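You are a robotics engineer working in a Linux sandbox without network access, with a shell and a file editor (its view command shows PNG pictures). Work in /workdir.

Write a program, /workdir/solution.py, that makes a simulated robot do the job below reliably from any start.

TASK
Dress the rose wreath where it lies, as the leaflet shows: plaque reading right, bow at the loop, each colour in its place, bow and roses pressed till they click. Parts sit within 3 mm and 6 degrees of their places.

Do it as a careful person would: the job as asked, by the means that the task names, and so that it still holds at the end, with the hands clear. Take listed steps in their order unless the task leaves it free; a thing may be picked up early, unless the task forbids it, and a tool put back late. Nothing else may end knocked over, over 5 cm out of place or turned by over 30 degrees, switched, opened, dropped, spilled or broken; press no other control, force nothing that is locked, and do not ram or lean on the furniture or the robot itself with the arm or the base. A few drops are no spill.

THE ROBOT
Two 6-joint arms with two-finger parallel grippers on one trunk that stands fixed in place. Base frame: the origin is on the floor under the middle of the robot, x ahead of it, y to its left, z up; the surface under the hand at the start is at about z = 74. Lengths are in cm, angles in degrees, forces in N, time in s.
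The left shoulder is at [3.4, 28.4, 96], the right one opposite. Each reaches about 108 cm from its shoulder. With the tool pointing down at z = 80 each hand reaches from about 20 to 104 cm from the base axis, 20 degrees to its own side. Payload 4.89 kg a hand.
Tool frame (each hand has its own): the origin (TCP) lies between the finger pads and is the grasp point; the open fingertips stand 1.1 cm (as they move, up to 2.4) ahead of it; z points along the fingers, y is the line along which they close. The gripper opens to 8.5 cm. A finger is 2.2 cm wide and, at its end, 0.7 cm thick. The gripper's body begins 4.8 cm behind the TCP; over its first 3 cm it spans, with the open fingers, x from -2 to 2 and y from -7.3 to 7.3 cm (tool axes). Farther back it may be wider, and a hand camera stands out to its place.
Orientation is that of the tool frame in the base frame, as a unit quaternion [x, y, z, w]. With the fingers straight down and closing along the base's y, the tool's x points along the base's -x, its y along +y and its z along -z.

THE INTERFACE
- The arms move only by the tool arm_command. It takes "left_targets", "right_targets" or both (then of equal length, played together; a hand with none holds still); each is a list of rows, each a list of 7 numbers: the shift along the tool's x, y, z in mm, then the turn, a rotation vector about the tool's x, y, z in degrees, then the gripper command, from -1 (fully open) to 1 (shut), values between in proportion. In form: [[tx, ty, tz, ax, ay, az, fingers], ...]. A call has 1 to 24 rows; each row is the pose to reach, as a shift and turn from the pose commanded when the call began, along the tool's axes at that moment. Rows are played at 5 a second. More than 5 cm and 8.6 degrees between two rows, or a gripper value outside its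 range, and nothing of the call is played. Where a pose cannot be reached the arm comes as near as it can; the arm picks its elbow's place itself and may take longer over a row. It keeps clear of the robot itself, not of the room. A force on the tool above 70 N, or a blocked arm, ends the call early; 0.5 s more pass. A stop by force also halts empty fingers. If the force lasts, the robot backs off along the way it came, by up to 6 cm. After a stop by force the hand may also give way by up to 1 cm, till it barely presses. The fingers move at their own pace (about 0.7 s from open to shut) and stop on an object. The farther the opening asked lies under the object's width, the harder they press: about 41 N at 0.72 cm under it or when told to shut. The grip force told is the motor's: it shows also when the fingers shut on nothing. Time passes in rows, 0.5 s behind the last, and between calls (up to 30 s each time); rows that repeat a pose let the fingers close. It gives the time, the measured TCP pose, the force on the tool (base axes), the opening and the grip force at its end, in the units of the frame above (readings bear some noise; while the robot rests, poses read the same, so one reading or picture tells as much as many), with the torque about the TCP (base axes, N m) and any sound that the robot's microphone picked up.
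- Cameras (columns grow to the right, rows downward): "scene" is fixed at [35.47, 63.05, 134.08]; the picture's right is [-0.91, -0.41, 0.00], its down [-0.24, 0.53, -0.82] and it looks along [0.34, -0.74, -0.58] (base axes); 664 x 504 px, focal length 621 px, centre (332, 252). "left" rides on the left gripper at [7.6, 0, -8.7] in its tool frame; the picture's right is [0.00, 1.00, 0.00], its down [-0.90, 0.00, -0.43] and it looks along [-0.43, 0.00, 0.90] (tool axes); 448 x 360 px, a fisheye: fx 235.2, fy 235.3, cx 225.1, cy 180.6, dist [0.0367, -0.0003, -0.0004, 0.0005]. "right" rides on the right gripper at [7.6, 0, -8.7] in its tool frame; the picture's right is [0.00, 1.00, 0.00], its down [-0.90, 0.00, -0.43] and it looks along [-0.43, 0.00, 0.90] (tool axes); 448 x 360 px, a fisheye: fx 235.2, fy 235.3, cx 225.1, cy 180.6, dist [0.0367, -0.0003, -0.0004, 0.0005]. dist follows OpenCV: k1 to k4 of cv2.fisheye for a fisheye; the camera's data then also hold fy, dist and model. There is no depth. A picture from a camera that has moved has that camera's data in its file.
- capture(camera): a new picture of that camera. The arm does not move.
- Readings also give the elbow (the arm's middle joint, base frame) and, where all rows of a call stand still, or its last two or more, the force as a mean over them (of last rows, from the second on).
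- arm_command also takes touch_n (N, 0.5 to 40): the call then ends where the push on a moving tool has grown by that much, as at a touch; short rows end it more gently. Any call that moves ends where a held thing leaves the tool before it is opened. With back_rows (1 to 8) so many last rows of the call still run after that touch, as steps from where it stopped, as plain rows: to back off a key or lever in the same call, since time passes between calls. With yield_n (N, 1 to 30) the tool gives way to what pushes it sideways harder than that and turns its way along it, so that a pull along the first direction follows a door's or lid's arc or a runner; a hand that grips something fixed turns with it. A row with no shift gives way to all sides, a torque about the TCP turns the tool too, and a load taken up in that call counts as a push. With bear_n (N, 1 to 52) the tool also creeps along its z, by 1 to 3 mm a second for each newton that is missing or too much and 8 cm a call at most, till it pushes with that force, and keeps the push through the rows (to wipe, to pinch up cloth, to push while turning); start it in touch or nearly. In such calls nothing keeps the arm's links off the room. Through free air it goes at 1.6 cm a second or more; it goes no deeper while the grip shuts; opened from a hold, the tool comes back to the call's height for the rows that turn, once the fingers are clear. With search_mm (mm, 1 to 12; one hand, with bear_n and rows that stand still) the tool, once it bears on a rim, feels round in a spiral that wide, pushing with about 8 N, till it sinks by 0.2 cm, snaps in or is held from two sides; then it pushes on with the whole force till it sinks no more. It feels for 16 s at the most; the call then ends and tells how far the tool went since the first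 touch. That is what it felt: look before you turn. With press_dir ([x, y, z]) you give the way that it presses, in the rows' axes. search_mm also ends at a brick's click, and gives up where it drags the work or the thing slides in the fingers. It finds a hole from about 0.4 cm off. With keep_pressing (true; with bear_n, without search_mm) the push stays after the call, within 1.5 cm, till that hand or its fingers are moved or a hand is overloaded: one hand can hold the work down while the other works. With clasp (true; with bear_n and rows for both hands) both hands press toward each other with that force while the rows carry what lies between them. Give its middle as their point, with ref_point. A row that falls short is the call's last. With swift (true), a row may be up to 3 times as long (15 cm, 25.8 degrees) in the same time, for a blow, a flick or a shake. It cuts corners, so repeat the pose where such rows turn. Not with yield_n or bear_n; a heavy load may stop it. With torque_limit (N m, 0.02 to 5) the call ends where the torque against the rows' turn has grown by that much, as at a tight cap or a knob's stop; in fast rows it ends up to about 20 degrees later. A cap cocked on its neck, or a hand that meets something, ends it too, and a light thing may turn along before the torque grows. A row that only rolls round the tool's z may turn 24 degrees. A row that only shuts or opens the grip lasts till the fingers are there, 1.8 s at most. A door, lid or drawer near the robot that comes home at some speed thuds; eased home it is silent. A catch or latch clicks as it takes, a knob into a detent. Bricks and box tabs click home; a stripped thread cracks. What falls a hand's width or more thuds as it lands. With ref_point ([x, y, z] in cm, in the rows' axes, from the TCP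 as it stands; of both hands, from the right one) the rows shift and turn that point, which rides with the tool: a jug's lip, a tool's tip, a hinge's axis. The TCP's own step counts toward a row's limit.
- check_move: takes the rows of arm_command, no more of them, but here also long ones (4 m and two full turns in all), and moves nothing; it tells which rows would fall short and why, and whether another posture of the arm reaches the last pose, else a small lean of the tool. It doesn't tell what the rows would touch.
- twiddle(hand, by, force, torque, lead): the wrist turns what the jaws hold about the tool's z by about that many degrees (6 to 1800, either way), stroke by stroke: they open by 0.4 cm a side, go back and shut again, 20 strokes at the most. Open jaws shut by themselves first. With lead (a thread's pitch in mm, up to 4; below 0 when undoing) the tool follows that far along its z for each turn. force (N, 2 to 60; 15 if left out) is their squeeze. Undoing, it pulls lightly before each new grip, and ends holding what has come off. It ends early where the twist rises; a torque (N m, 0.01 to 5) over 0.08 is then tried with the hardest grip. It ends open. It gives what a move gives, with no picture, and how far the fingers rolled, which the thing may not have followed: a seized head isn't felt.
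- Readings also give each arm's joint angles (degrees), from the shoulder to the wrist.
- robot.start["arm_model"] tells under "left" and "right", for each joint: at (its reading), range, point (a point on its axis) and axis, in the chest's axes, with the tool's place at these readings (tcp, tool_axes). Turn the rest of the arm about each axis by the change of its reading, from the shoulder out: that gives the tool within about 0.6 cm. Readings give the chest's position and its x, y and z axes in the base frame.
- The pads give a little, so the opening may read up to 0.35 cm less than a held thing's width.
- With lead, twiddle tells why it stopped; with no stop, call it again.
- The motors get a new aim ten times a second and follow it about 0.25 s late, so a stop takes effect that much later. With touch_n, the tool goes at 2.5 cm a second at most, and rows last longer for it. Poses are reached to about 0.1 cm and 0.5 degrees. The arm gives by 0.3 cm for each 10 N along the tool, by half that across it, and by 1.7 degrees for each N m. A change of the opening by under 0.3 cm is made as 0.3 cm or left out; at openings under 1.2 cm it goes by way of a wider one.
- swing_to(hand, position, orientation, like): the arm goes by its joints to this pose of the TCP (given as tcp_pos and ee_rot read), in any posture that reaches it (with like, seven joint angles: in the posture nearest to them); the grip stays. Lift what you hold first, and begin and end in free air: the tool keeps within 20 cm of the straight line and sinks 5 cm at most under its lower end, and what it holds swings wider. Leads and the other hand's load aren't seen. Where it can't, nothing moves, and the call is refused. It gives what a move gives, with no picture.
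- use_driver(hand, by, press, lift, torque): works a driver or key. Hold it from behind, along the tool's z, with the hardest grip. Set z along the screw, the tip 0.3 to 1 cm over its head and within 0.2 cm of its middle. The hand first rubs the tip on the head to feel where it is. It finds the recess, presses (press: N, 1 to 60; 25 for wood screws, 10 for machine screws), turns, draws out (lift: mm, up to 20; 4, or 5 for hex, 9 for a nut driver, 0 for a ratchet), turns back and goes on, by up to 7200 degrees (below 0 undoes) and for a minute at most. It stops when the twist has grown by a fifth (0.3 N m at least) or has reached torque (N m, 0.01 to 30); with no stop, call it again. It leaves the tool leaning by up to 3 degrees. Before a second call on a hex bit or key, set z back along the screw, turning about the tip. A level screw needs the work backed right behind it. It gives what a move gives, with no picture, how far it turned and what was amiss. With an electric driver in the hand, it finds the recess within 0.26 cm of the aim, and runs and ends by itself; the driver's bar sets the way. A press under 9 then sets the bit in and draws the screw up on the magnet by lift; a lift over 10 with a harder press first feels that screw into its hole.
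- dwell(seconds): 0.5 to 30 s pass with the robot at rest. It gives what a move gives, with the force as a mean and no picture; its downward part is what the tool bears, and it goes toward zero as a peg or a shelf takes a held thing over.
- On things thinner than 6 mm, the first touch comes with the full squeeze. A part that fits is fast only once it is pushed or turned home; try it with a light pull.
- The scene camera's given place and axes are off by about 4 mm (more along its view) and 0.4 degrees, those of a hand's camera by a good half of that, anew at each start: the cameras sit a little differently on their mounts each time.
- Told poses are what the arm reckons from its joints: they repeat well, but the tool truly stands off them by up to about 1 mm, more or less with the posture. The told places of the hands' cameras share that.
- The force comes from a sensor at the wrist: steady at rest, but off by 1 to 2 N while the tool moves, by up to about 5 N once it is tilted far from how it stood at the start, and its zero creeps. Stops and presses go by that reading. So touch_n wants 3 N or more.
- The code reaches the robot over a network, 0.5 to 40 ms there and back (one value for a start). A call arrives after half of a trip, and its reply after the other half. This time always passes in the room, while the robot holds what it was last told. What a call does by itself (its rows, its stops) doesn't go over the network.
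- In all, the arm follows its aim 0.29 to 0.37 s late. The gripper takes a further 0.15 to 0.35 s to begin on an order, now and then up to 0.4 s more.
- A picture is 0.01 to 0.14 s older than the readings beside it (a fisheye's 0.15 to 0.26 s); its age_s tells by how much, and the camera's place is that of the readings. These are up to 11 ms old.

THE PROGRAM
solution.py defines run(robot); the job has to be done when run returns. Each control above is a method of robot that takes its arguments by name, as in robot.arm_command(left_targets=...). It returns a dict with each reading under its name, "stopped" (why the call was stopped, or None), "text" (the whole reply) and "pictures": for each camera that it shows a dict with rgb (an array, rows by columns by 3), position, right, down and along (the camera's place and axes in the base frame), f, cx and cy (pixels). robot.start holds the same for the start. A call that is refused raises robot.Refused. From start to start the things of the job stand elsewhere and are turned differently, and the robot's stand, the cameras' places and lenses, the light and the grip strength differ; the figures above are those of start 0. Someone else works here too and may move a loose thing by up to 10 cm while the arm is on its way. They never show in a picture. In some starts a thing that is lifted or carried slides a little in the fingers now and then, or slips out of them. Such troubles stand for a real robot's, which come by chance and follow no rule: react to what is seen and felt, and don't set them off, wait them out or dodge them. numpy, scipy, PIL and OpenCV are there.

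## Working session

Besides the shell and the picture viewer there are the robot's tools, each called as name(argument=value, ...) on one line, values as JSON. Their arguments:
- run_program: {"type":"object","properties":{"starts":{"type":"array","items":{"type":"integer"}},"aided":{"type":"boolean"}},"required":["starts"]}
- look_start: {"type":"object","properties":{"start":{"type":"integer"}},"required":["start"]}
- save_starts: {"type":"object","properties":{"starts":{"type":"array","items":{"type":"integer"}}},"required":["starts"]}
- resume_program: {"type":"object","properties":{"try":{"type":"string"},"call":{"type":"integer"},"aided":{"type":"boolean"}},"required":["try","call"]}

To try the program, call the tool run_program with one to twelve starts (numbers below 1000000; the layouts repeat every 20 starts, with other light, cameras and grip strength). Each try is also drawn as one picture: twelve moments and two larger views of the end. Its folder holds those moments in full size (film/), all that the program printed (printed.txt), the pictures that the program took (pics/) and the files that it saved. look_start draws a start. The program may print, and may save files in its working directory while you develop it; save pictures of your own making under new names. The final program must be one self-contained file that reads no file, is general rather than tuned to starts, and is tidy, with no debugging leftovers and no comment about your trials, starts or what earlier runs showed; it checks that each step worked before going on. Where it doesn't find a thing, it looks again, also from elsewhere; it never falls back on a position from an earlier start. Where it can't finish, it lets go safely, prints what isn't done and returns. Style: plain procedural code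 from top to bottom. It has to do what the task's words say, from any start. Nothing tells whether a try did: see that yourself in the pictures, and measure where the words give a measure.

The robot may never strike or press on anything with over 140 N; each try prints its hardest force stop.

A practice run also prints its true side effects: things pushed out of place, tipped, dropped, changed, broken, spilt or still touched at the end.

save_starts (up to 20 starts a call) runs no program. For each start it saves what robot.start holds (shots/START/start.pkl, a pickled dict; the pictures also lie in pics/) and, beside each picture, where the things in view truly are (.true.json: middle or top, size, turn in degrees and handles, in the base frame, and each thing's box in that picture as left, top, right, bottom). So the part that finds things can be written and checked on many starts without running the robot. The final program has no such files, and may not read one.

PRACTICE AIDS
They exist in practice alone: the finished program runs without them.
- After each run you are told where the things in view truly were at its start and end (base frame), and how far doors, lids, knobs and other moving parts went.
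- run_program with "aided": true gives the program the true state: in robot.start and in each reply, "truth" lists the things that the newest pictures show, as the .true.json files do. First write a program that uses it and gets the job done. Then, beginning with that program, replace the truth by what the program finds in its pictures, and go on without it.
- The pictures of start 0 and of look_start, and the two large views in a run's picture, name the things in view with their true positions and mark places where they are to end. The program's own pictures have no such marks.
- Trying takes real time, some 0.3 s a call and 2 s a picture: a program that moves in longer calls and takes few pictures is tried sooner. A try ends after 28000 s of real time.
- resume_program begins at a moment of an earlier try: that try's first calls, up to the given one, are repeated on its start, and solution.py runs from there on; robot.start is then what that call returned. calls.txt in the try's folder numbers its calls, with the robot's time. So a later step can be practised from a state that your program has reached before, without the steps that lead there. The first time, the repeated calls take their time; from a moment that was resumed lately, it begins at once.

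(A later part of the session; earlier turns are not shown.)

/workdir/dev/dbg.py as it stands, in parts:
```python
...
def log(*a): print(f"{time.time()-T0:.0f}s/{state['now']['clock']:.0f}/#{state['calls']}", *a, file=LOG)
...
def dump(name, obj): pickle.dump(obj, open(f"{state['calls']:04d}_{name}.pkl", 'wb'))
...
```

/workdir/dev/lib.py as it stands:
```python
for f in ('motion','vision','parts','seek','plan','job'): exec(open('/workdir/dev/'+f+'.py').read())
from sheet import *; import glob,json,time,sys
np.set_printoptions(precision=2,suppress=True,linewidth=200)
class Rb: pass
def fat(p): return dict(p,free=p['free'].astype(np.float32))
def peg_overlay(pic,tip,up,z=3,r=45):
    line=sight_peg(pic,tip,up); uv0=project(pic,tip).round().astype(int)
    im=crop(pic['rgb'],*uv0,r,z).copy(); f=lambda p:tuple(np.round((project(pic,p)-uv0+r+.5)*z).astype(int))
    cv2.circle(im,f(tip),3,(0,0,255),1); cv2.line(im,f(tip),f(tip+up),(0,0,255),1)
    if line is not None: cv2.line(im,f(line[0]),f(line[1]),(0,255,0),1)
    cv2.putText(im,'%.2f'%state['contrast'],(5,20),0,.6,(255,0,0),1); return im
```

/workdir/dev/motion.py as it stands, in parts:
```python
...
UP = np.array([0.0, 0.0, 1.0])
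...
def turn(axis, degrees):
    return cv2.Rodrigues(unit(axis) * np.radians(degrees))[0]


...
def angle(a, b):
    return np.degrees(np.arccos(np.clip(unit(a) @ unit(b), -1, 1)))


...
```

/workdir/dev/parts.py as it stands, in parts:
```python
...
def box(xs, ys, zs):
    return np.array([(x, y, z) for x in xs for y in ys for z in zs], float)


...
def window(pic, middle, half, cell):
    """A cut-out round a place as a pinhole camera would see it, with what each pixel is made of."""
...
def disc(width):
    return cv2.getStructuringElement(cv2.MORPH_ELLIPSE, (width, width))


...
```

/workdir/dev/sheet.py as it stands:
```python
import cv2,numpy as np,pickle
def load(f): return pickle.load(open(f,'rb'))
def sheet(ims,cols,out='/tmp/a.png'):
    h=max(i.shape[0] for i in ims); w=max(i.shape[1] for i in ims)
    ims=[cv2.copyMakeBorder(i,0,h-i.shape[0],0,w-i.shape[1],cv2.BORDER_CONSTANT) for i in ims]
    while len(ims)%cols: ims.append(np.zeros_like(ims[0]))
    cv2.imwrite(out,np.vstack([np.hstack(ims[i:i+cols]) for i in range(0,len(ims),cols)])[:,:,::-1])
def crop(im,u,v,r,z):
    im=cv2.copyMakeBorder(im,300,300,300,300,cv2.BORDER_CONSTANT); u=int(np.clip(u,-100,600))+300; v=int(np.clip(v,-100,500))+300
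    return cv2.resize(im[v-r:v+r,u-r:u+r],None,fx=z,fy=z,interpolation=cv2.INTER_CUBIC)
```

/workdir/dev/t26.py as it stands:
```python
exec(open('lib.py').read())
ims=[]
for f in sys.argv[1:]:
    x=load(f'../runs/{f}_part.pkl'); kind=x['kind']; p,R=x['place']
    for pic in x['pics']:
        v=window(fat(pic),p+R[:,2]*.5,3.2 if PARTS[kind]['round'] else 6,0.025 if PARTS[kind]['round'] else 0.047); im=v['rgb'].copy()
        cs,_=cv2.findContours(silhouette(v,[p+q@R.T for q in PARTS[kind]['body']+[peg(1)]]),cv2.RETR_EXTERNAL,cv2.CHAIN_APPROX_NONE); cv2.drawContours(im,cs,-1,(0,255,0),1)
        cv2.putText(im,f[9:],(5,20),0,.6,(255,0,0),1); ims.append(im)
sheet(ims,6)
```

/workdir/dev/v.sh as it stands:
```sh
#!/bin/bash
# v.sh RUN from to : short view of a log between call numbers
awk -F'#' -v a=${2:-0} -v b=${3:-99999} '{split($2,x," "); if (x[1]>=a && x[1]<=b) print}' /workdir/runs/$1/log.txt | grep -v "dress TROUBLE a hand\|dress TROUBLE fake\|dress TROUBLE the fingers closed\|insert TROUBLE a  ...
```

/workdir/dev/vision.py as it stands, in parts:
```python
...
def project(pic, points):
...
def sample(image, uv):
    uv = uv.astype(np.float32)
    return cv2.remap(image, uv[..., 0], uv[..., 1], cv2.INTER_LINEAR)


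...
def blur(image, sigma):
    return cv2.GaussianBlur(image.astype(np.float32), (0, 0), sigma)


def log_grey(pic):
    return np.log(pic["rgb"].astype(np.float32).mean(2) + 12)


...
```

```bash
cd /workdir/dev; ls ../runs/017_start12/*_over.pkl | head -8 | tr '\n' ' '; python3 t26.py 017_start13/0097 017_start13/0242 017_start12/1225 017_start12/1461 017_start12/1982 017_start13/0373; python3 - <<'E'
exec(open('lib.py').read())
a=cv2.imread('/tmp/a.png')[:,:,::-1]
x=load(sorted(glob.glob('../runs/017_start12/020*_over.pkl')+glob.glob('../runs/017_start12/019*_over.pkl'))[0]); t=[t for t in x['truth'] if 'plaque' in t['name']]; print(t, len(x['pics']))
ims=[window(fat(p),np.array(t[0]['centre']),6,.047)['rgb'] for p in x['pics'][:8] ]
ims=[i for i in ims if i.mean()>30][:6]
sheet(ims,6,'/tmp/b.png'); b=cv2.imread('/tmp/b.png')[:,:,::-1]
sheet([a,b],1); c=cv2.imread('/tmp/a.png'); cv2.imwrite('/tmp/a.png',c[:a.shape[0]+b.shape[0]])
E
```

```text
../runs/017_start12/0054_over.pkl ../runs/017_start12/0091_over.pkl ../runs/017_start12/0111_over.pkl ../runs/017_start12/0131_over.pkl ../runs/017_start12/0162_over.pkl ../runs/017_start12/0195_over.pkl ../runs/017_start12/0201_over.pkl ../runs/017_start12/0207_over.pkl [{'name': 'welcome plaque', 'centre': [47.0, 11.8, 75.8], 'size': [7.9, 3.6, 1.4], 'yaw': -1.0, 'tilt': 90, 'foot_top_z': [73.9, 77.6]}] 4
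```

View /tmp/a.png

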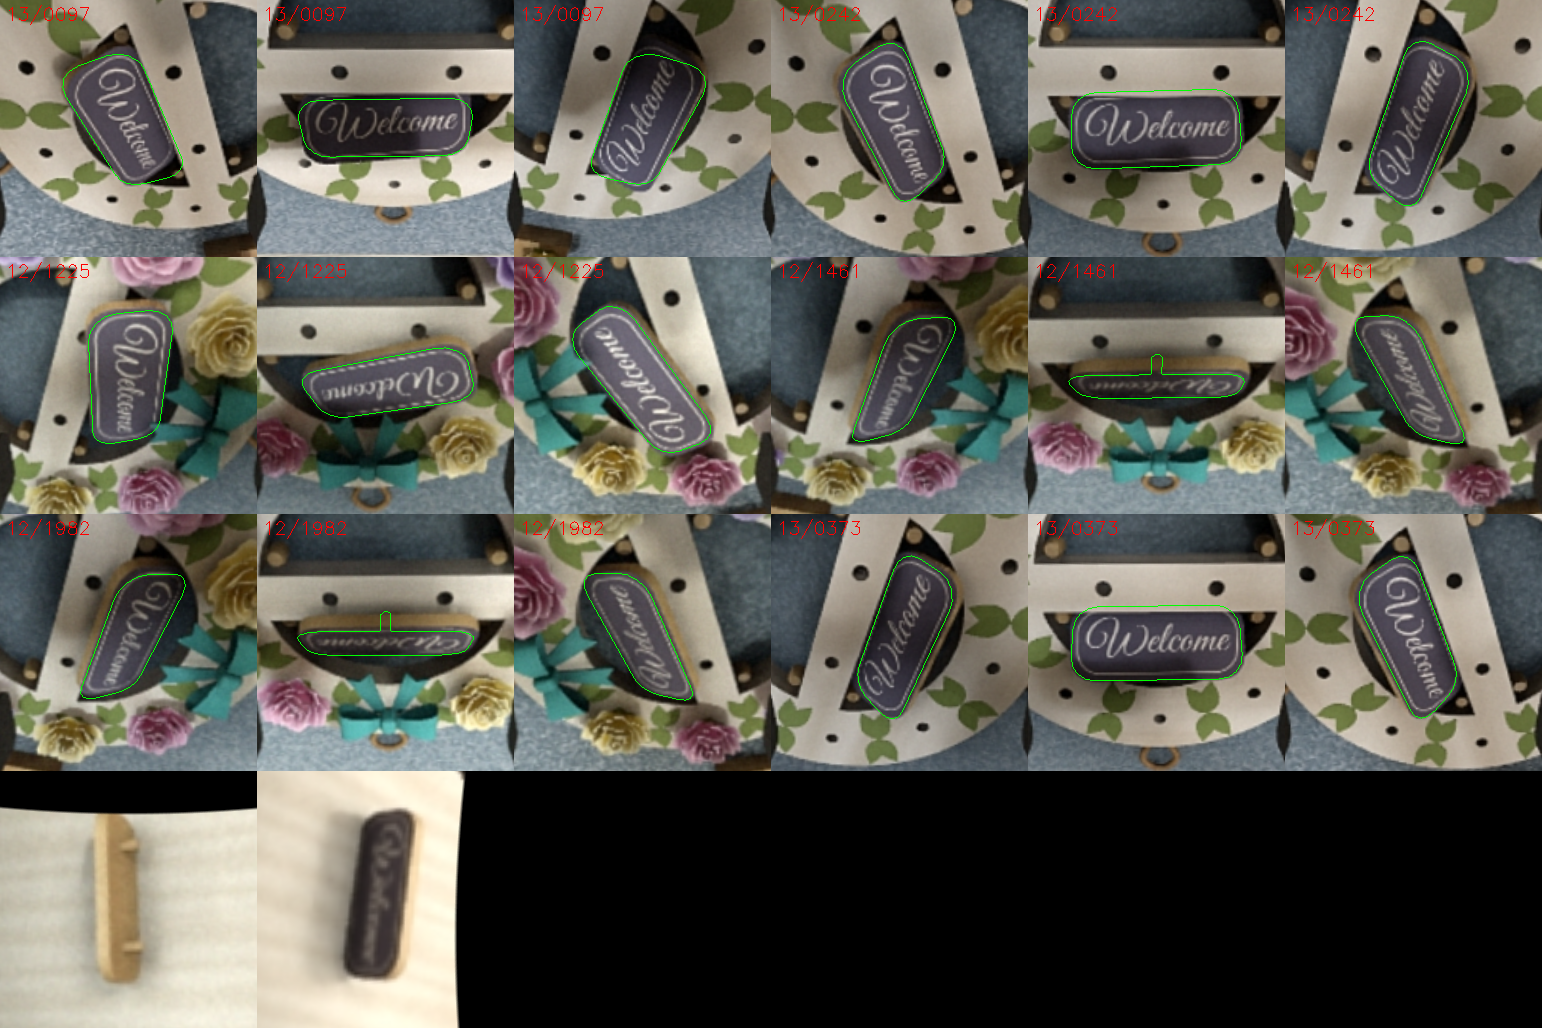

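```bash
cd /workdir; cat > dev/stats.py <<'E'
import sys,re,glob,collections
rows=[]
for f in sorted(glob.glob(f'/workdir/runs/{sys.argv[1]}_start*/log.txt')):
    L=open(f).read().splitlines(); st=f.split('start')[1].split('/')[0]
    for i,l in enumerate(L):
        if ' plan ' in l and 'NONE' not in l and not (i+1<len(L) and ' plan ' in L[i+1] and 'NONE' not in L[i+1]):
            fit=[x for x in L[max(0,i-4):i] if ' fit ' in x][-1:]
            kind=fit[0].split()[2] if fit else '?'; out='ok'; took=''; n0=None
            for m in L[i+1:i+8]:
                n=int(m.split('#')[1].split()[0])
                if ' took ' in m: took=' '.join(m.split()[2:]); n0=n
                if 'take TROUBLE' in m: out=m.split('TROUBLE')[1].strip(); break
                if 'STOPPED' in m and 'left the tool' in m and n0 and n<=n0+1: out='lost in lift'; break
                if ' fit ' in m or 'FAKE' in m or 'laid' in m: break
            t=re.search(r'tilt (\d+/\S+)',fit[0]).group(1) if fit else ''
            rows.append((st,l.split('#')[1].split()[0],kind,l.split()[4],' '.join(l.split()[5:]),t,took,out))
c=collections.Counter((('rose' if r[2] in('pink','yellow','purple') else r[2]),r[3],r[7]) for r in rows)
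for k in sorted(c): print(k,c[k])
for r in rows:
    if len(sys.argv)>2 and r[2] not in('plaque','wood') and (r[3]=='PINCH' or r[7]!='ok'): print(*r)
E
python3 dev/stats.py 017 v
```

```text
('bow', 'PINCH', 'ok') 1
('bow', 'RELAY', 'ok') 11
('bow', 'direct', 'lost in lift') 1
('bow', 'direct', 'ok') 19
('plaque', 'PINCH', 'ok') 2
('plaque', 'PINCH', 'the fingers closed on nothing') 28
('plaque', 'RELAY', 'ok') 22
('plaque', 'RELAY', 'the fingers closed on nothing') 11
('plaque', 'RELAY', 'the part has moved') 2
('plaque', 'direct', 'ok') 31
('plaque', 'direct', 'the fingers closed on nothing') 12
('plaque', 'direct', 'the part has moved') 1
('rose', 'PINCH', 'lost in lift') 15
('rose', 'PINCH', 'ok') 16
('rose', 'PINCH', 'the fingers closed on nothing') 2
('rose', 'PINCH', 'the part sits wrongly in the fingers') 4
('rose', 'RELAY', 'lost in lift') 1
('rose', 'RELAY', 'ok') 44
('rose', 'RELAY', "something is in the fingers' way") 6
('rose', 'RELAY', 'the fingers closed on nothing') 1
('rose', 'direct', 'ok') 138
('rose', 'direct', "something is in the fingers' way") 7
('rose', 'direct', 'the fingers closed on nothing') 2
('wood', 'PINCH', 'ok') 1
('wood', 'RELAY', 'ok') 5
12 311 bow direct c1.9 w5.2 lean 28+30 bite 0.30 shift 0.0 58/58 5.18 18.5 cmd 4.9 lost in lift
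12 557 pink PINCH c4.7 w2.1 lean 0+44 bite -0.50 shift 0.3 44/51 1.87 11.2 cmd 1.5 ok
12 665 yellow PINCH c4.6 w2.1 lean 0+45 bite -0.51 shift 0.3 45/50 1.94 6.5 cmd 1.8 lost in lift
12 686 yellow PINCH c4.6 w2.4 lean 0+47 bite -0.03 shift 1.1 47/50 2.66 7.4 cmd 2.4 lost in lift
12 706 yellow PINCH c4.8 w2.4 lean 0+48 bite 0.45 shift 1.2 48/51 2.48 13.3 cmd 2.1 ok
13 1027 yellow PINCH c5.5 w2.4 lean 0+43 bite 0.52 shift -1.1 43/37 2.51 19.9 cmd 2.1 ok
13 1068 yellow PINCH c4.5 w2.7 lean 0+48 bite -0.53 shift -0.0 48/46 2.51 7.1 cmd 2.4 lost in lift
13 1089 yellow PINCH c4.6 w2.7 lean 0+48 bite -0.53 shift 0.1 48/41 2.57 6.7 cmd 2.4 lost in lift
13 1111 yellow PINCH c5.0 w2.1 lean 0+38 bite -0.69 shift 0.3 38/41 2.05 11.0 cmd 1.8 lost in lift
13 1132 yellow PINCH c5.2 w1.2 lean 0+46 bite -0.78 shift -1.1 46/46 1.52 16.0 cmd 1.2 ok
13 1204 yellow RELAY c2.0 w3.3 lean 26+27 bite 0.45 shift 0.5 39/35 2.81 5.6 cmd 2.7 lost in lift
13 1268 yellow PINCH c4.5 w1.8 lean 0+52 bite -0.57 shift -0.1 52/51 1.72 12.6 cmd 1.5 lost in lift
13 1300 yellow PINCH c4.4 w2.1 lean 0+50 bite -0.30 shift 0.1 50/51 2.08 10.6 cmd 1.8 lost in lift
13 1321 yellow PINCH c4.8 w2.4 lean 0+46 bite -0.27 shift 0.7 46/50 1.95 7.8 cmd 1.8 lost in lift
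13 1344 yellow PINCH c3.7 w3.0 lean 0+48 bite -0.29 shift 0.1 48/51 3.23 11.0 cmd 3.0 ok
14 400 pink PINCH c3.3 w2.1 lean 0+48 bite 0.22 shift -0.2 48/51 2.43 13.5 cmd 2.1 ok
14 760 yellow direct c3.8 w3.3 lean 45+40 bite 0.45 shift -0.0 85/84  the fingers closed on nothing
14 839 yellow PINCH c4.2 w0.9 lean 0+88 bite -0.98 shift -0.6 88/81  the fingers closed on nothing
14 860 yellow PINCH c4.3 w0.9 lean 0+88 bite -0.98 shift -0.1 88/75  the fingers closed on nothing
14 893 yellow PINCH c5.1 w2.7 lean 0+76 bite -0.22 shift 0.1 76/65 3.0 9.0 cmd 2.7 ok
14 1013 purple PINCH c4.0 w2.4 lean 0+34 bite -0.14 shift -0.1 34/31  the part sits wrongly in the fingers
14 1109 purple PINCH c4.7 w1.5 lean 0+58 bite -0.60 shift 0.8 58/47 1.59 13.3 cmd 1.2 ok
15 388 yellow PINCH c4.1 w1.8 lean 0+62 bite -0.38 shift -0.1 62/63 1.81 8.9 cmd 1.5 ok
15 516 yellow PINCH c5.7 w1.5 lean 20+58 bite -0.59 shift -0.6 60/51  the part sits wrongly in the fingers
15 625 purple PINCH c4.7 w3.3 lean 0+0 bite 0.24 shift 0.8 0/30  the part sits wrongly in the fingers
15 671 purple PINCH c4.6 w2.7 lean 0+28 bite -0.29 shift 1.0 28/29 2.6 5.1 cmd 2.4 lost in lift
15 692 purple PINCH c5.3 w3.0 lean 0+28 bite 0.22 shift -0.6 28/27 3.29 7.7 cmd 3.0 ok
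16 211 bow PINCH c3.1 w1.8 lean 0+29 bite -0.56 shift 1.8 29/30 2.12 17.6 cmd 1.8 ok
16 512 pink PINCH c5.0 w2.4 lean 0+59 bite -0.34 shift -0.9 59/50 2.48 16.3 cmd 2.1 lost in lift
16 544 pink PINCH c4.7 w0.6 lean 0+60 bite -1.12 shift 1.2 60/63  the part sits wrongly in the fingers
16 574 pink PINCH c4.4 w2.1 lean 0+74 bite -0.22 shift 0.7 74/71 2.31 9.9 cmd 2.1 ok
16 711 yellow PINCH c5.2 w1.8 lean 20+52 bite -0.32 shift -0.6 53/66 1.84 16.8 cmd 1.5 lost in lift
16 743 yellow PINCH c5.0 w2.7 lean 0+53 bite 0.43 shift -0.3 53/68 2.48 15.3 cmd 2.1 ok
16 911 yellow PINCH c5.3 w2.1 lean 0+47 bite -0.53 shift -0.2 47/51 1.8 15.2 cmd 1.5 ok
17 456 pink PINCH c4.8 w2.4 lean 0+43 bite -0.49 shift 0.6 43/61 2.28 7.5 cmd 2.1 lost in lift
17 477 pink PINCH c4.9 w1.5 lean 0+47 bite -0.79 shift 0.3 47/65 1.48 10.9 cmd 1.2 ok
17 773 yellow PINCH c3.7 w2.1 lean 0+47 bite 0.22 shift 0.3 47/50 2.45 11.7 cmd 2.1 lost in lift
17 796 yellow PINCH c4.0 w2.1 lean 0+47 bite 0.22 shift 0.3 47/50 2.24 16.4 cmd 1.8 lost in lift
17 857 yellow PINCH c3.7 w3.0 lean 0+51 bite -0.31 shift 0.0 51/51 3.25 8.1 cmd 3.0 ok
18 329 pink PINCH c3.3 w2.1 lean 0+50 bite 0.45 shift 0.3 50/51 2.47 11.5 cmd 2.1 ok
19 248 pink PINCH c5.6 w2.7 lean 0+39 bite -0.20 shift 0.9 39/50 2.61 4.5 cmd 2.4 lost in lift
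19 838 yellow RELAY c0.0 w3.3 lean 2+99 bite 0.60 shift 0.0 97/51  something is in the fingers' way
19 856 yellow RELAY c0.3 w3.3 lean 2+90 bite 0.60 shift 0.0 88/51  something is in the fingers' way
19 888 yellow direct c1.6 w3.3 lean 22+30 bite 0.45 shift -0.0 52/156  something is in the fingers' way
19 919 yellow RELAY c0.4 w3.3 lean 23+81 bite 0.60 shift 0.0 104/51  something is in the fingers' way
19 949 yellow RELAY c0.5 w3.3 lean 6+99 bite 0.60 shift 0.0 93/51  something is in the fingers' way
19 979 yellow RELAY c0.6 w0.5 lean 3+90 bite 0.30 shift 0.7 87/51  something is in the fingers' way
19 1009 yellow RELAY c0.8 w3.3 lean 10+99 bite 0.60 shift 0.0 109/50  something is in the fingers' way
19 1041 yellow RELAY c0.8 w0.5 lean 2+99 bite 0.30 shift -0.7 101/51  the fingers closed on nothing
19 1075 yellow direct c1.1 w3.3 lean 29+20 bite 0.60 shift 0.0 49/51  something is in the fingers' way
19 1105 yellow direct c1.1 w3.3 lean 24+20 bite 0.60 shift -0.0 42/51  something is in the fingers' way
19 1136 yellow direct c1.1 w3.3 lean 14+30 bite 0.60 shift 0.0 41/51  the fingers closed on nothing
19 1171 yellow direct c1.1 w3.3 lean 28+20 bite 0.60 shift -0.0 48/51  something is in the fingers' way
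19 1201 yellow direct c1.2 w3.3 lean 26+20 bite 0.60 shift 0.0 46/51  something is in the fingers' way
19 1232 yellow direct c0.0 w3.3 lean 0+0 bite 0.60 shift 0.0 0/51  something is in the fingers' way
19 1262 yellow direct c0.9 w3.3 lean 24+20 bite 0.60 shift -0.0 44/51  something is in the fingers' way
```

```bash
cd /workdir; grep -n "!!" runs/017_start19/log.txt | head -3 | cut -c1-250; n=$(grep -m1 "out of reach" runs/017_start19/log.txt | sed 's/.*#\([0-9]*\) .*/\1/'); W=200 dev/v.sh 017_start19 $((n-45)) $((n+30)) | head -30;  grep "!!\|out of reach" runs/017_start15/log.txt | cut -c1-250
```

```text
221:1787s/1483/#824 !! left  row 6 (row 6: the arm would meet the other arm; short by 0.4 cm and 8.0 degrees)
362:2691s/2383/#1394 !! left  row 17 (row 17: the arm would meet the other arm; short by 0.6 cm and 8.0 degrees)
363:2692s/2384/#1395 !! left  row 1 (row 1: the arm would meet the other arm; short by 0.6 cm and 8.0 degrees)
#780 parts
#787 fit yellow [ 71.29 -12.55  76.68] err [-0.11 -0.05  0.18] tilt 0/0 q 0.94
#787 plan right 5 direct c0.0 w3.3 lean 0+0 bite 0.60 shift 0.0
#793 took 3.31 9.5 cmd 3.0
#801 held [ 0.05  0.04  0.22 -0.9  -4.31 -0.   -0.12  0.02 -0.02] res 0.4 [45.91 -0.7  82.39] err [ 0.11 -0.   -0.11] tilt 39/35
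#806 feel 0.04 [0.01 0.03]
#807 heard snap
#808 pressed 8 z 79.03 3.35 11.4
#811 == done [1, 4, 3, 5]
#818 fit yellow [46.22  4.77 75.32] err [ 0.02 -0.03 -0.08] tilt 180/180 q 0.96
#818 plan left None RELAY c5.3 w0.5 lean 45+135 bite 0.30 shift -0.7
#822 took 0.55 32.8 cmd 0.0
#824 !! left  row 6 (row 6: the arm would meet the other arm; short by 0.4 cm and 8.0 degrees)
#825 lay_down TROUBLE a hand did not get to its goal (out of reach)
#829 feel 2.38 [ 0.03 -0.02]
#832 laid down
#838 fit yellow [47.31 28.39 75.77] err [ 0.11 -1.31  0.77] tilt 97/51 q 0.90
#838 plan left None RELAY c0.0 w3.3 lean 2+99 bite 0.60 shift 0.0
#841 feel 1.72 [-0.    0.03]
#841 take TROUBLE something is in the fingers' way
#841 dress TROUBLE something is in the fingers' way
#849 parts
1057s/903/#480 !! left  row 3 (row 3: the arm would meet the robot's body; short by 0.8 cm and 6.0 degrees)
1057s/903/#480 dress TROUBLE a hand did not get to its goal (out of reach)
```

```bash
cd /workdir; W=150 dev/v.sh 017_start19 100 830 | grep -i "laid\|plaque\|wood\|feel [1-9]" | head -30; W=170 dev/v.sh 017_start19 1370 1400;  W=150 dev/v.sh 017_start15 470 500; grep "parts" runs/017_start19/log.txt | sed -n '16p;22p' | cut -c1-200; cd dev; python3 t26.py 017_start19/0838 017_start19/1105
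```

```text
#282 laid down
#752 laid down
#829 feel 2.38 [ 0.03 -0.02]
#1370 feel 0.48 [-0.   -0.01]
#1371 heard snap
#1372 pressed 10 z 80.36 0.0 24.6
#1373 top -0.01
#1374 == done [1, 4, 3, 5, 8, 9]
#1380 fit bow [77.26  8.5  76.47] err [-0.04 -0.    0.07] tilt 0/0 yaw -90/-90.0 q 0.93
#1380 LOOKED OVER [1, 4, 3, 5, 8, 9]
#1386 fit wood [46.94 11.91 74.7 ] err [-0.06  0.01 -0.  ] tilt 180/180 yaw -1/0.0 q 0.93
#1386 plan left None PINCH c11.8 w5.1 lean 40+140 bite -0.67 shift -1.4
#1392 took 5.38 18.7 cmd 5.1
#1394 !! left  row 17 (row 17: the arm would meet the other arm; short by 0.6 cm and 8.0 degrees)
#1395 !! left  row 1 (row 1: the arm would meet the other arm; short by 0.6 cm and 8.0 degrees)
#1395 lay_down TROUBLE a hand did not get to its goal (out of reach)
#1396 !! left  row 1 (row 1: the arm would meet the other arm; short by 1.3 cm and 0.0 degrees)
#1396 free_hands TROUBLE a hand did not get to its goal (out of reach)
#1397 !! left  row 1 (row 1: the arm would meet the other arm; short by 1.3 cm and 0.0 degrees)
#1397 free_hands TROUBLE a hand did not get to its goal (out of reach)
#1398 !! left  row 1 (row 1: the arm would meet the other arm; short by 1.3 cm and 0.0 degrees)
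#1398 free_hands TROUBLE a hand did not get to its goal (out of reach)
#1399 !! left  row 1 (row 1: the arm would meet the other arm; short by 1.3 cm and 0.0 degrees)
#1399 free_hands TROUBLE a hand did not get to its goal (out of reach)
#1400 !! left  row 1 (row 1: the arm would meet the other arm; short by 1.3 cm and 0.0 degrees)
#1400 free_hands TROUBLE a hand did not get to its goal (out of reach)
#471 pressed 8 z 78.95 3.29 7.1
#475 heard snap
#475 feel 0.45 [-0.  0.]
#476 top 0.05
#477 == done [0, 1, 4, 3, 2, 7, 6]
#480 !! left  row 3 (row 3: the arm would meet the robot's body; short by 0.8 cm and 6.0 degrees)
#486 parts
#493 fit yellow [36.65 30.63 75.02] err [-0.05  0.03  0.02] tilt 56/51 q 0.94
#493 plan left 5 direct c1.4 w3.3 lean 31+25 bite 0.60 shift 0.0
#500 took 3.25 6.8 cmd 3.0
1319s/1065/#601 parts [('ye', [1, -21]), ('ye', [-11, 14]), ('pu', [-10, -16]), ('pi', [-24, 6]), ('ye', [4, -15]), ('pu', [4, 21]), ('wo', [-24, 3])]
1826s/1521/#849 parts [('pu', [-10, -16]), ('pi', [-24, 6]), ('ye', [-24, 21]), ('pu', [5, 21]), ('wo', [-24, 3])]
```

View /tmp/a.png

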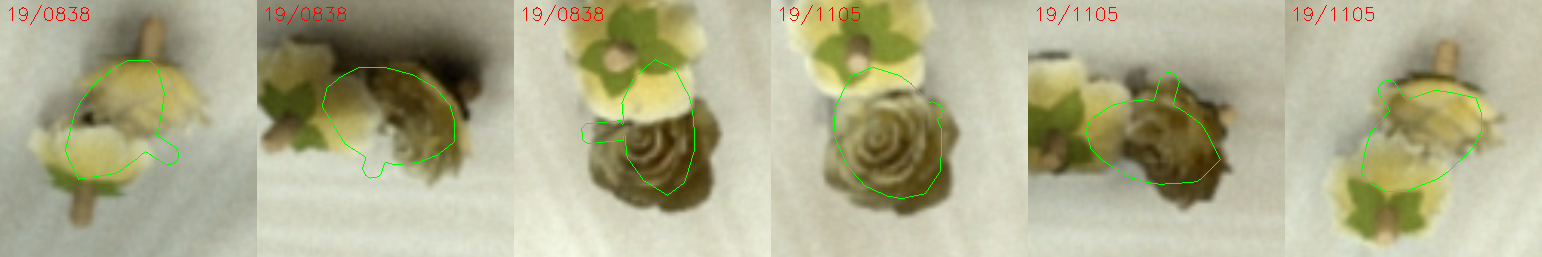

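```bash
cd /workdir/dev; grep -c crack ../runs/017_start*/log.txt | tr '\n' ' '; echo; python3 - <<'E'
exec(open('lib.py').read())
last=None
for f in sorted(glob.glob('../runs/017_start12/*_over.pkl'))[30:]:
    t=[t for t in load(f)['truth'] if 'ring' in t['name']]
    if t and t[0]['centre']!=last: last=t[0]['centre']; print(f[-13:-9],last,end=' | ')
print()
def votes(pics,place):
    p,R=place; tall=box(np.arange(0.55,1.0,0.05),np.arange(0.0,2.8,0.05),[0.6]); v=[]
    for pic in pics:
        a,b=[sample(log_grey(pic),project(pic,p+(tall*[s,s,1])@R.T)[None]) for s in (1,-1)]
        v.append(a.mean()-np.percentile(a,10)-b.mean()+np.percentile(b,10))
    return np.array(v)
out=[]
for f in sorted(glob.glob('../runs/01*/*_part.pkl')):
    x=load(f)
    if x['kind']=='plaque' and x['truth']:
        p,R=x['place']; yaw=np.degrees(np.arctan2(-R[1,1],-R[0,1])); d=(yaw-x['truth']['yaw']+180)%360-180
        v=votes(x['pics'],x['place'])*(1 if abs(d)<90 else -1); out.append((np.clip(v,-.15,.15).sum(),f[8:-9],v,round(angle(R[:,2],UP)),x['truth']['tilt']))
out.sort(key=lambda o:o[0]); print(len(out),np.percentile([o[0] for o in out],[10,25,50]))
for o in out[:14]: print(o)
E
W=130 ./v.sh 017_start19 30 100; W=130 ./v.sh 017_start13 2150 2206
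```

```text
../runs/017_start12/log.txt:0 ../runs/017_start13/log.txt:0 ../runs/017_start14/log.txt:0 ../runs/017_start15/log.txt:0 ../runs/017_start16/log.txt:0 ../runs/017_start17/log.txt:0 ../runs/017_start18/log.txt:0 ../runs/017_start19/log.txt:0 
1302 [72.4, 3.5, 75.5] | 1338 [72.4, 3.4, 75.5] | 1572 [72.5, 3.4, 75.5] | 1604 [72.4, 3.4, 75.5] | 1669 [72.5, 3.4, 75.5] | 1702 [72.6, 3.3, 75.5] | 1800 [72.7, 3.3, 75.5] | 1866 [72.7, 3.4, 75.5] | 1931 [72.8, 3.4, 75.5] | 1995 [72.9, 3.4, 75.5] | 2028 [73.1, 3.4, 75.5] | 2060 [73.2, 3.4, 75.5] | 
134 [0.05 0.16 0.27]
(np.float32(-0.18046933), '017_start16/0037', array([-0.19, -0.17,  0.12], dtype=float32), 0, 0)
(np.float32(-0.12723723), '017_start13/0179', array([-0.07, -0.17,  0.1 ], dtype=float32), 8, 29)
(np.float32(-0.10648194), '017_start14/0057', array([-0.07, -0.22,  0.12], dtype=float32), 17, 21)
(np.float32(-0.08910599), '017_start13/2168', array([-0.21,  0.01,  0.05], dtype=float32), 27, 26)
(np.float32(-0.07165909), '017_start14/0037', array([-0.07, -0.19,  0.21], dtype=float32), 0, 0)
(np.float32(-0.06306982), '017_start19/0037', array([ 0.  , -0.12,  0.05], dtype=float32), 30, 27)
(np.float32(-0.05337572), '017_start13/0210', array([-0.06, -0.1 ,  0.11], dtype=float32), 0, 29)
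(np.float32(-0.016052485), '017_start13/0097', array([ 0.14, -0.11, -0.04], dtype=float32), 0, 28)
(np.float32(0.024569422), '017_start13/0342', array([-0.06, -0.06,  0.21], dtype=float32), 9, 34)
(np.float32(0.028378487), '016_start8/0037', array([-0.04,  0.12, -0.05], dtype=float32), 29, 27)
(np.float32(0.03777179), '017_start13/2147', array([ 0.08, -0.16,  0.11], dtype=float32), 0, 0)
(np.float32(0.041397333), '016_start4/0057', array([ 0.04,  0.02, -0.02], dtype=float32), 61, 53)
(np.float32(0.042927355), '017_start17/0116', array([ 0.05, -0.18,  0.15], dtype=float32), 10, 10)
(np.float32(0.046195507), '017_start16/0136', array([ 0.  ,  0.06, -0.02], dtype=float32), 30, 27)
#30 parts
#37 fit plaque [ 84.13 -11.49  75.82] err [ 0.03 -0.09  0.32] tilt 30/27 yaw 5/-174.0 q 0.79
#37 plan right 0 direct c2.1 w7.8 lean 15+15 bite 0.30 shift -0.6
#42 took 7.88 20.2 cmd 7.45
#45 FAKE DROP plaque [ 3.3 -0.4  5. ]
#51 parts
#58 fit wood [76.29 11.62 76.9 ] err [-0.01  0.02  0.  ] tilt 180/180 yaw -10/170.0 q 0.92
#58 plan left None RELAY c8.3 w0.5 lean 45+135 bite 0.30 shift -0.7
#62 took 0.59 32.8 cmd 0.0
#69 laid down
#69 == done []
#77 dress TROUBLE the part is not where it was
#95 parts
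#2152 took 3.53 18.4 cmd 3.15
#2155 FAKE DROP plaque [3.6 4.8 6. ]
#2161 parts
#2168 fit plaque [74.21 10.79 77.03] err [ 0.01 -0.11  0.03] tilt 27/26 yaw -40/139.0 q 0.77
#2168 plan left 0 direct c1.5 w3.5 lean 32+15 bite 0.30 shift 2.2
#2172 took 3.53 18.3 cmd 3.15
#2180 held [ 0.04  0.02  0.06  0.83 -0.07 -1.17 -0.14 -0.05  0.03] res 1.4 [45.74  0.31 81.78] err [-0.06  0.01 -0.02] tilt 38/38 
#2188 feel 0.62 [ 0.02 -0.  ]
#2190 pressed 8 z 79.40 3.53 18.6
#2194 feel 0.40 [ 0.02 -0.02]
#2196 pressed 6 z 79.29 0.0 28.5
#2197 top 0.10
#2198 == done [1, 3, 4, 2, 5, 6, 9, 8, 7, 0]
#2204 fit bow [77.18  8.46 76.51] err [-0.02 -0.04  0.11] tilt 0/0 yaw -90/-90.0 q 0.94
#2204 LOOKED OVER [1, 3, 4, 2, 5, 6, 9, 8, 7, 0]
```

```bash
cd /workdir/dev
cat > t29.py <<'E'
exec(open('lib.py').read())
faces=[]
for f in sorted(glob.glob('../runs/01*/*_part.pkl')):
    x=load(f)
    if x['kind']=='plaque' and x['truth']:
        p,R=x['place']; yaw=np.degrees(np.arctan2(-R[1,1],-R[0,1])); d=(yaw-x['truth']['yaw']+180)%360-180
        if abs(d)>90: R=R@turn(UP,180)
        g=np.stack(np.meshgrid(np.arange(2,-2.01,-.04),np.arange(4.2,-4.21,-.04),[.6],indexing='ij'),-1)[:,:,0]
        faces.append((f[8:-9],abs(angle(R[:,2],UP)-x['truth']['tilt']),[sample(pic['rgb'],project(pic,p+g@R.T)) for pic in x['pics']],(p,R)))
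pickle.dump(faces,open('/tmp/faces.pkl','wb'))
pick=[f for f in faces if f[0] in ('017_start16/0037','017_start14/0037','017_start19/0037','017_start13/2168','016_start8/0037','017_start13/0179','016_start3/0037','016_start6/0037')]
ims=[i for f in pick for i in f[2]]
good=[i.astype(float) for f in faces if f[1]<4 for i in f[2]]
ims.append(np.mean(good,0).astype(np.uint8)); sheet(ims,6); print([f[0] for f in pick],len(good))
E
python3 t29.py
```

```text
['016_start3/0037', '016_start6/0037', '016_start8/0037', '017_start13/0179', '017_start13/2168', '017_start14/0037', '017_start16/0037', '017_start19/0037'] 324
```

View /tmp/a.png

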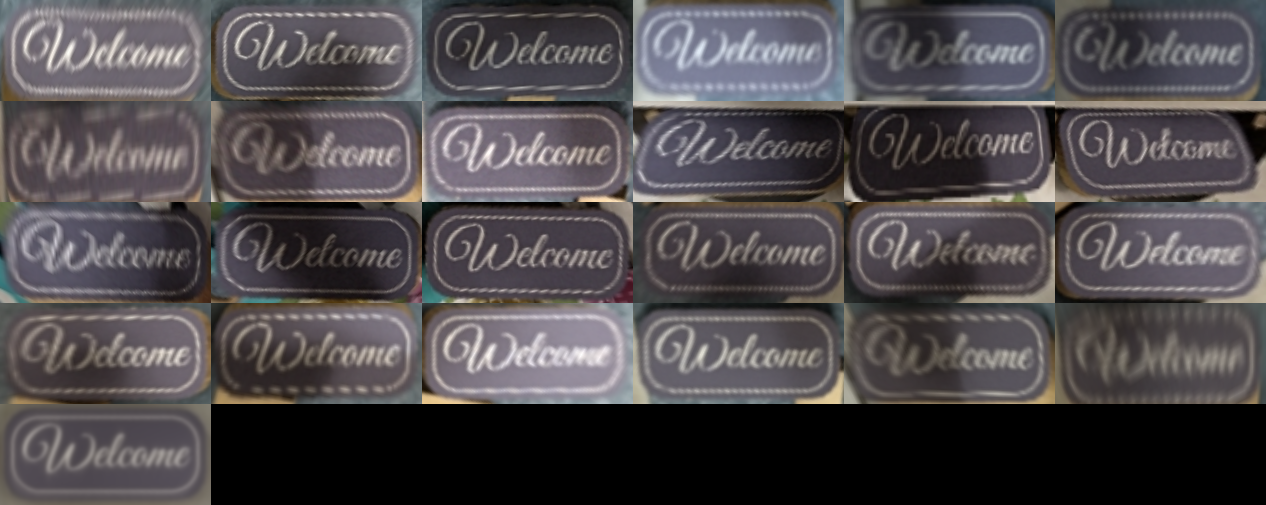

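```bash
cd /workdir/dev; cat > t30.py <<'E'
exec(open('lib.py').read())
faces=load('/tmp/faces.pkl')
def ink(rgb):
    g=blur(np.log(rgb.astype(np.float32).mean(2)+12),.8); return cv2.morphologyEx(g,cv2.MORPH_TOPHAT,disc(13))
good=[ink(i) for f in faces if f[1]<4 for i in f[2]]
m=np.mean(good,0)
for _ in range(2):
    al=[]
    for g in good:
        r=cv2.matchTemplate(g,m[10:-10,10:-10],cv2.TM_CCOEFF_NORMED); i,j=np.unravel_index(r.argmax(),r.shape)
        if r.max()>.7: al.append(np.roll(g,(10-i,10-j),(0,1)))
    m=np.mean(al,0)
print(len(al),m.shape)
# rows: x from 1.2 down to -1.2 ; columns: y from 3.3 to -3.3
sub_=m[20:81,22:189]; t=cv2.resize(sub_,(67,12),interpolation=cv2.INTER_AREA); t/=np.percentile(t,99)
for r in t: print('    "'+''.join('#' if v>.62 else '+' if v>.36 else ' ' for v in r)+'",')
E
python3 t30.py
```

```text
281 (101, 211)
    "      +##++++++                                                    ",
    "   +##+      +##                                                   ",
    " +###        +##         ++++         ###                          ",
    "+##+    ++   ##+           +#+       ##+                           ",
    "##+     +#+ +#+   +##+     +#+      ##+                            ",
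    "##+     ++ +#+   ###+      ++  ++++##+  #++++++++    + ++  +   +++ ",
    "+##+   ++ +##   ####      ++ +#+  +#  +##   ##  ++ ++  +  ++ +#+   ",
    "   +++    ##+  +###     ###  ++  +##  ##+  +##   +++  +   +  ++    ",
    "         +## ++   ++++###+              +                          ",
    "          +++                                                      ",
    "                                                                   ",
    "                                                                  +",
```

```bash
cd /workdir/dev; cat >> t30.py <<'E'
rows=[''.join('#' if v>.5 else '+' if v>.27 else ' ' for v in r[:66]) for r in t[:10]]
print('\n'.join('    "%s",'%r for r in rows))
W=np.float32([[' +#'.index(c) for c in r] for r in rows])
def reading(pics,place):
    p,R=place; v=[]
    face=box(np.linspace(1.5,-1.5,61),np.linspace(3.7,-3.7,149),[.6]).reshape(61,149,3)
    word=blur(cv2.resize(W,None,fx=2,fy=4),1.5)
    for pic in pics:
        k=blur(cv2.morphologyEx(blur(sample(log_grey(pic),project(pic,p+face@R.T)),.7),cv2.MORPH_TOPHAT,disc(11)),1)
        v.append([cv2.matchTemplate(s,word,cv2.TM_CCOEFF_NORMED).max() for s in (k,k[::-1,::-1].copy())])
    return np.array(v)
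out=[]
for name,e,_,place in faces:
    v=reading(load(f'../runs/{name}_part.pkl')['pics'],place); out.append(((v[:,0]-v[:,1]).sum(),name,v.T.ravel(),round(e)))
out.sort(key=lambda o:o[0]); print(np.percentile([o[0] for o in out],[10,25,50]))
for o in out[:8]+out[60:62]: print(o)
E
python3 t30.py | tail -22
```

```text
    "                                                                  +",
    "+    +####+++##+                                                  ",
    "   ####+     +##                                                  ",
    " +###        ###        +++#+        +###                         ",
    "+##+   +++  +###    +      ##+      +###                          ",
    "###     +#+ ###   ###+     ##+      ##+   ++                     +",
    "##+     +# +##   ####      ## +#+++##+ +##+++##+++  +++++ +#+ +##+",
    "+##+  +++ +##   ####      ##++#+  ##+ +##   ##+ +++++ +#+ ++ +#+  ",
    "  ++++    ##+ +####    +###  ##  +##++###  +##   +##  ++ +#  ##   ",
    "         +##++#+ +#++####+    ++   +   +++                        ",
    "          +#+                                                     ",
[1.33 1.7  1.84]
(np.float32(0.7827188), '017_start13/0469', array([0.45, 0.6 , 0.53, 0.33, 0.21, 0.26], dtype=float32), 28)
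(np.float32(0.8043163), '017_start13/0437', array([0.45, 0.58, 0.49, 0.33, 0.16, 0.22], dtype=float32), 24)
(np.float32(0.83642465), '017_start13/0342', array([0.45, 0.59, 0.5 , 0.3 , 0.18, 0.22], dtype=float32), 25)
(np.float32(0.84441674), '017_start13/0564', array([0.51, 0.58, 0.45, 0.25, 0.16, 0.28], dtype=float32), 24)
(np.float32(1.1099763), '017_start13/0592', array([0.61, 0.73, 0.52, 0.24, 0.22, 0.28], dtype=float32), 34)
(np.float32(1.1188083), '017_start13/0097', array([0.58, 0.7 , 0.61, 0.25, 0.23, 0.3 ], dtype=float32), 28)
(np.float32(1.1273808), '017_start13/1934', array([0.88, 0.84, 0.33, 0.28, 0.27, 0.38], dtype=float32), 1)
(np.float32(1.1374123), '017_start13/0210', array([0.59, 0.71, 0.6 , 0.3 , 0.21, 0.25], dtype=float32), 29)
(np.float32(1.8311775), '017_start12/1289', array([0.83, 0.84, 0.88, 0.16, 0.25, 0.32], dtype=float32), 5)
(np.float32(1.8314484), '017_start12/1321', array([0.88, 0.85, 0.84, 0.29, 0.26, 0.18], dtype=float32), 4)
```

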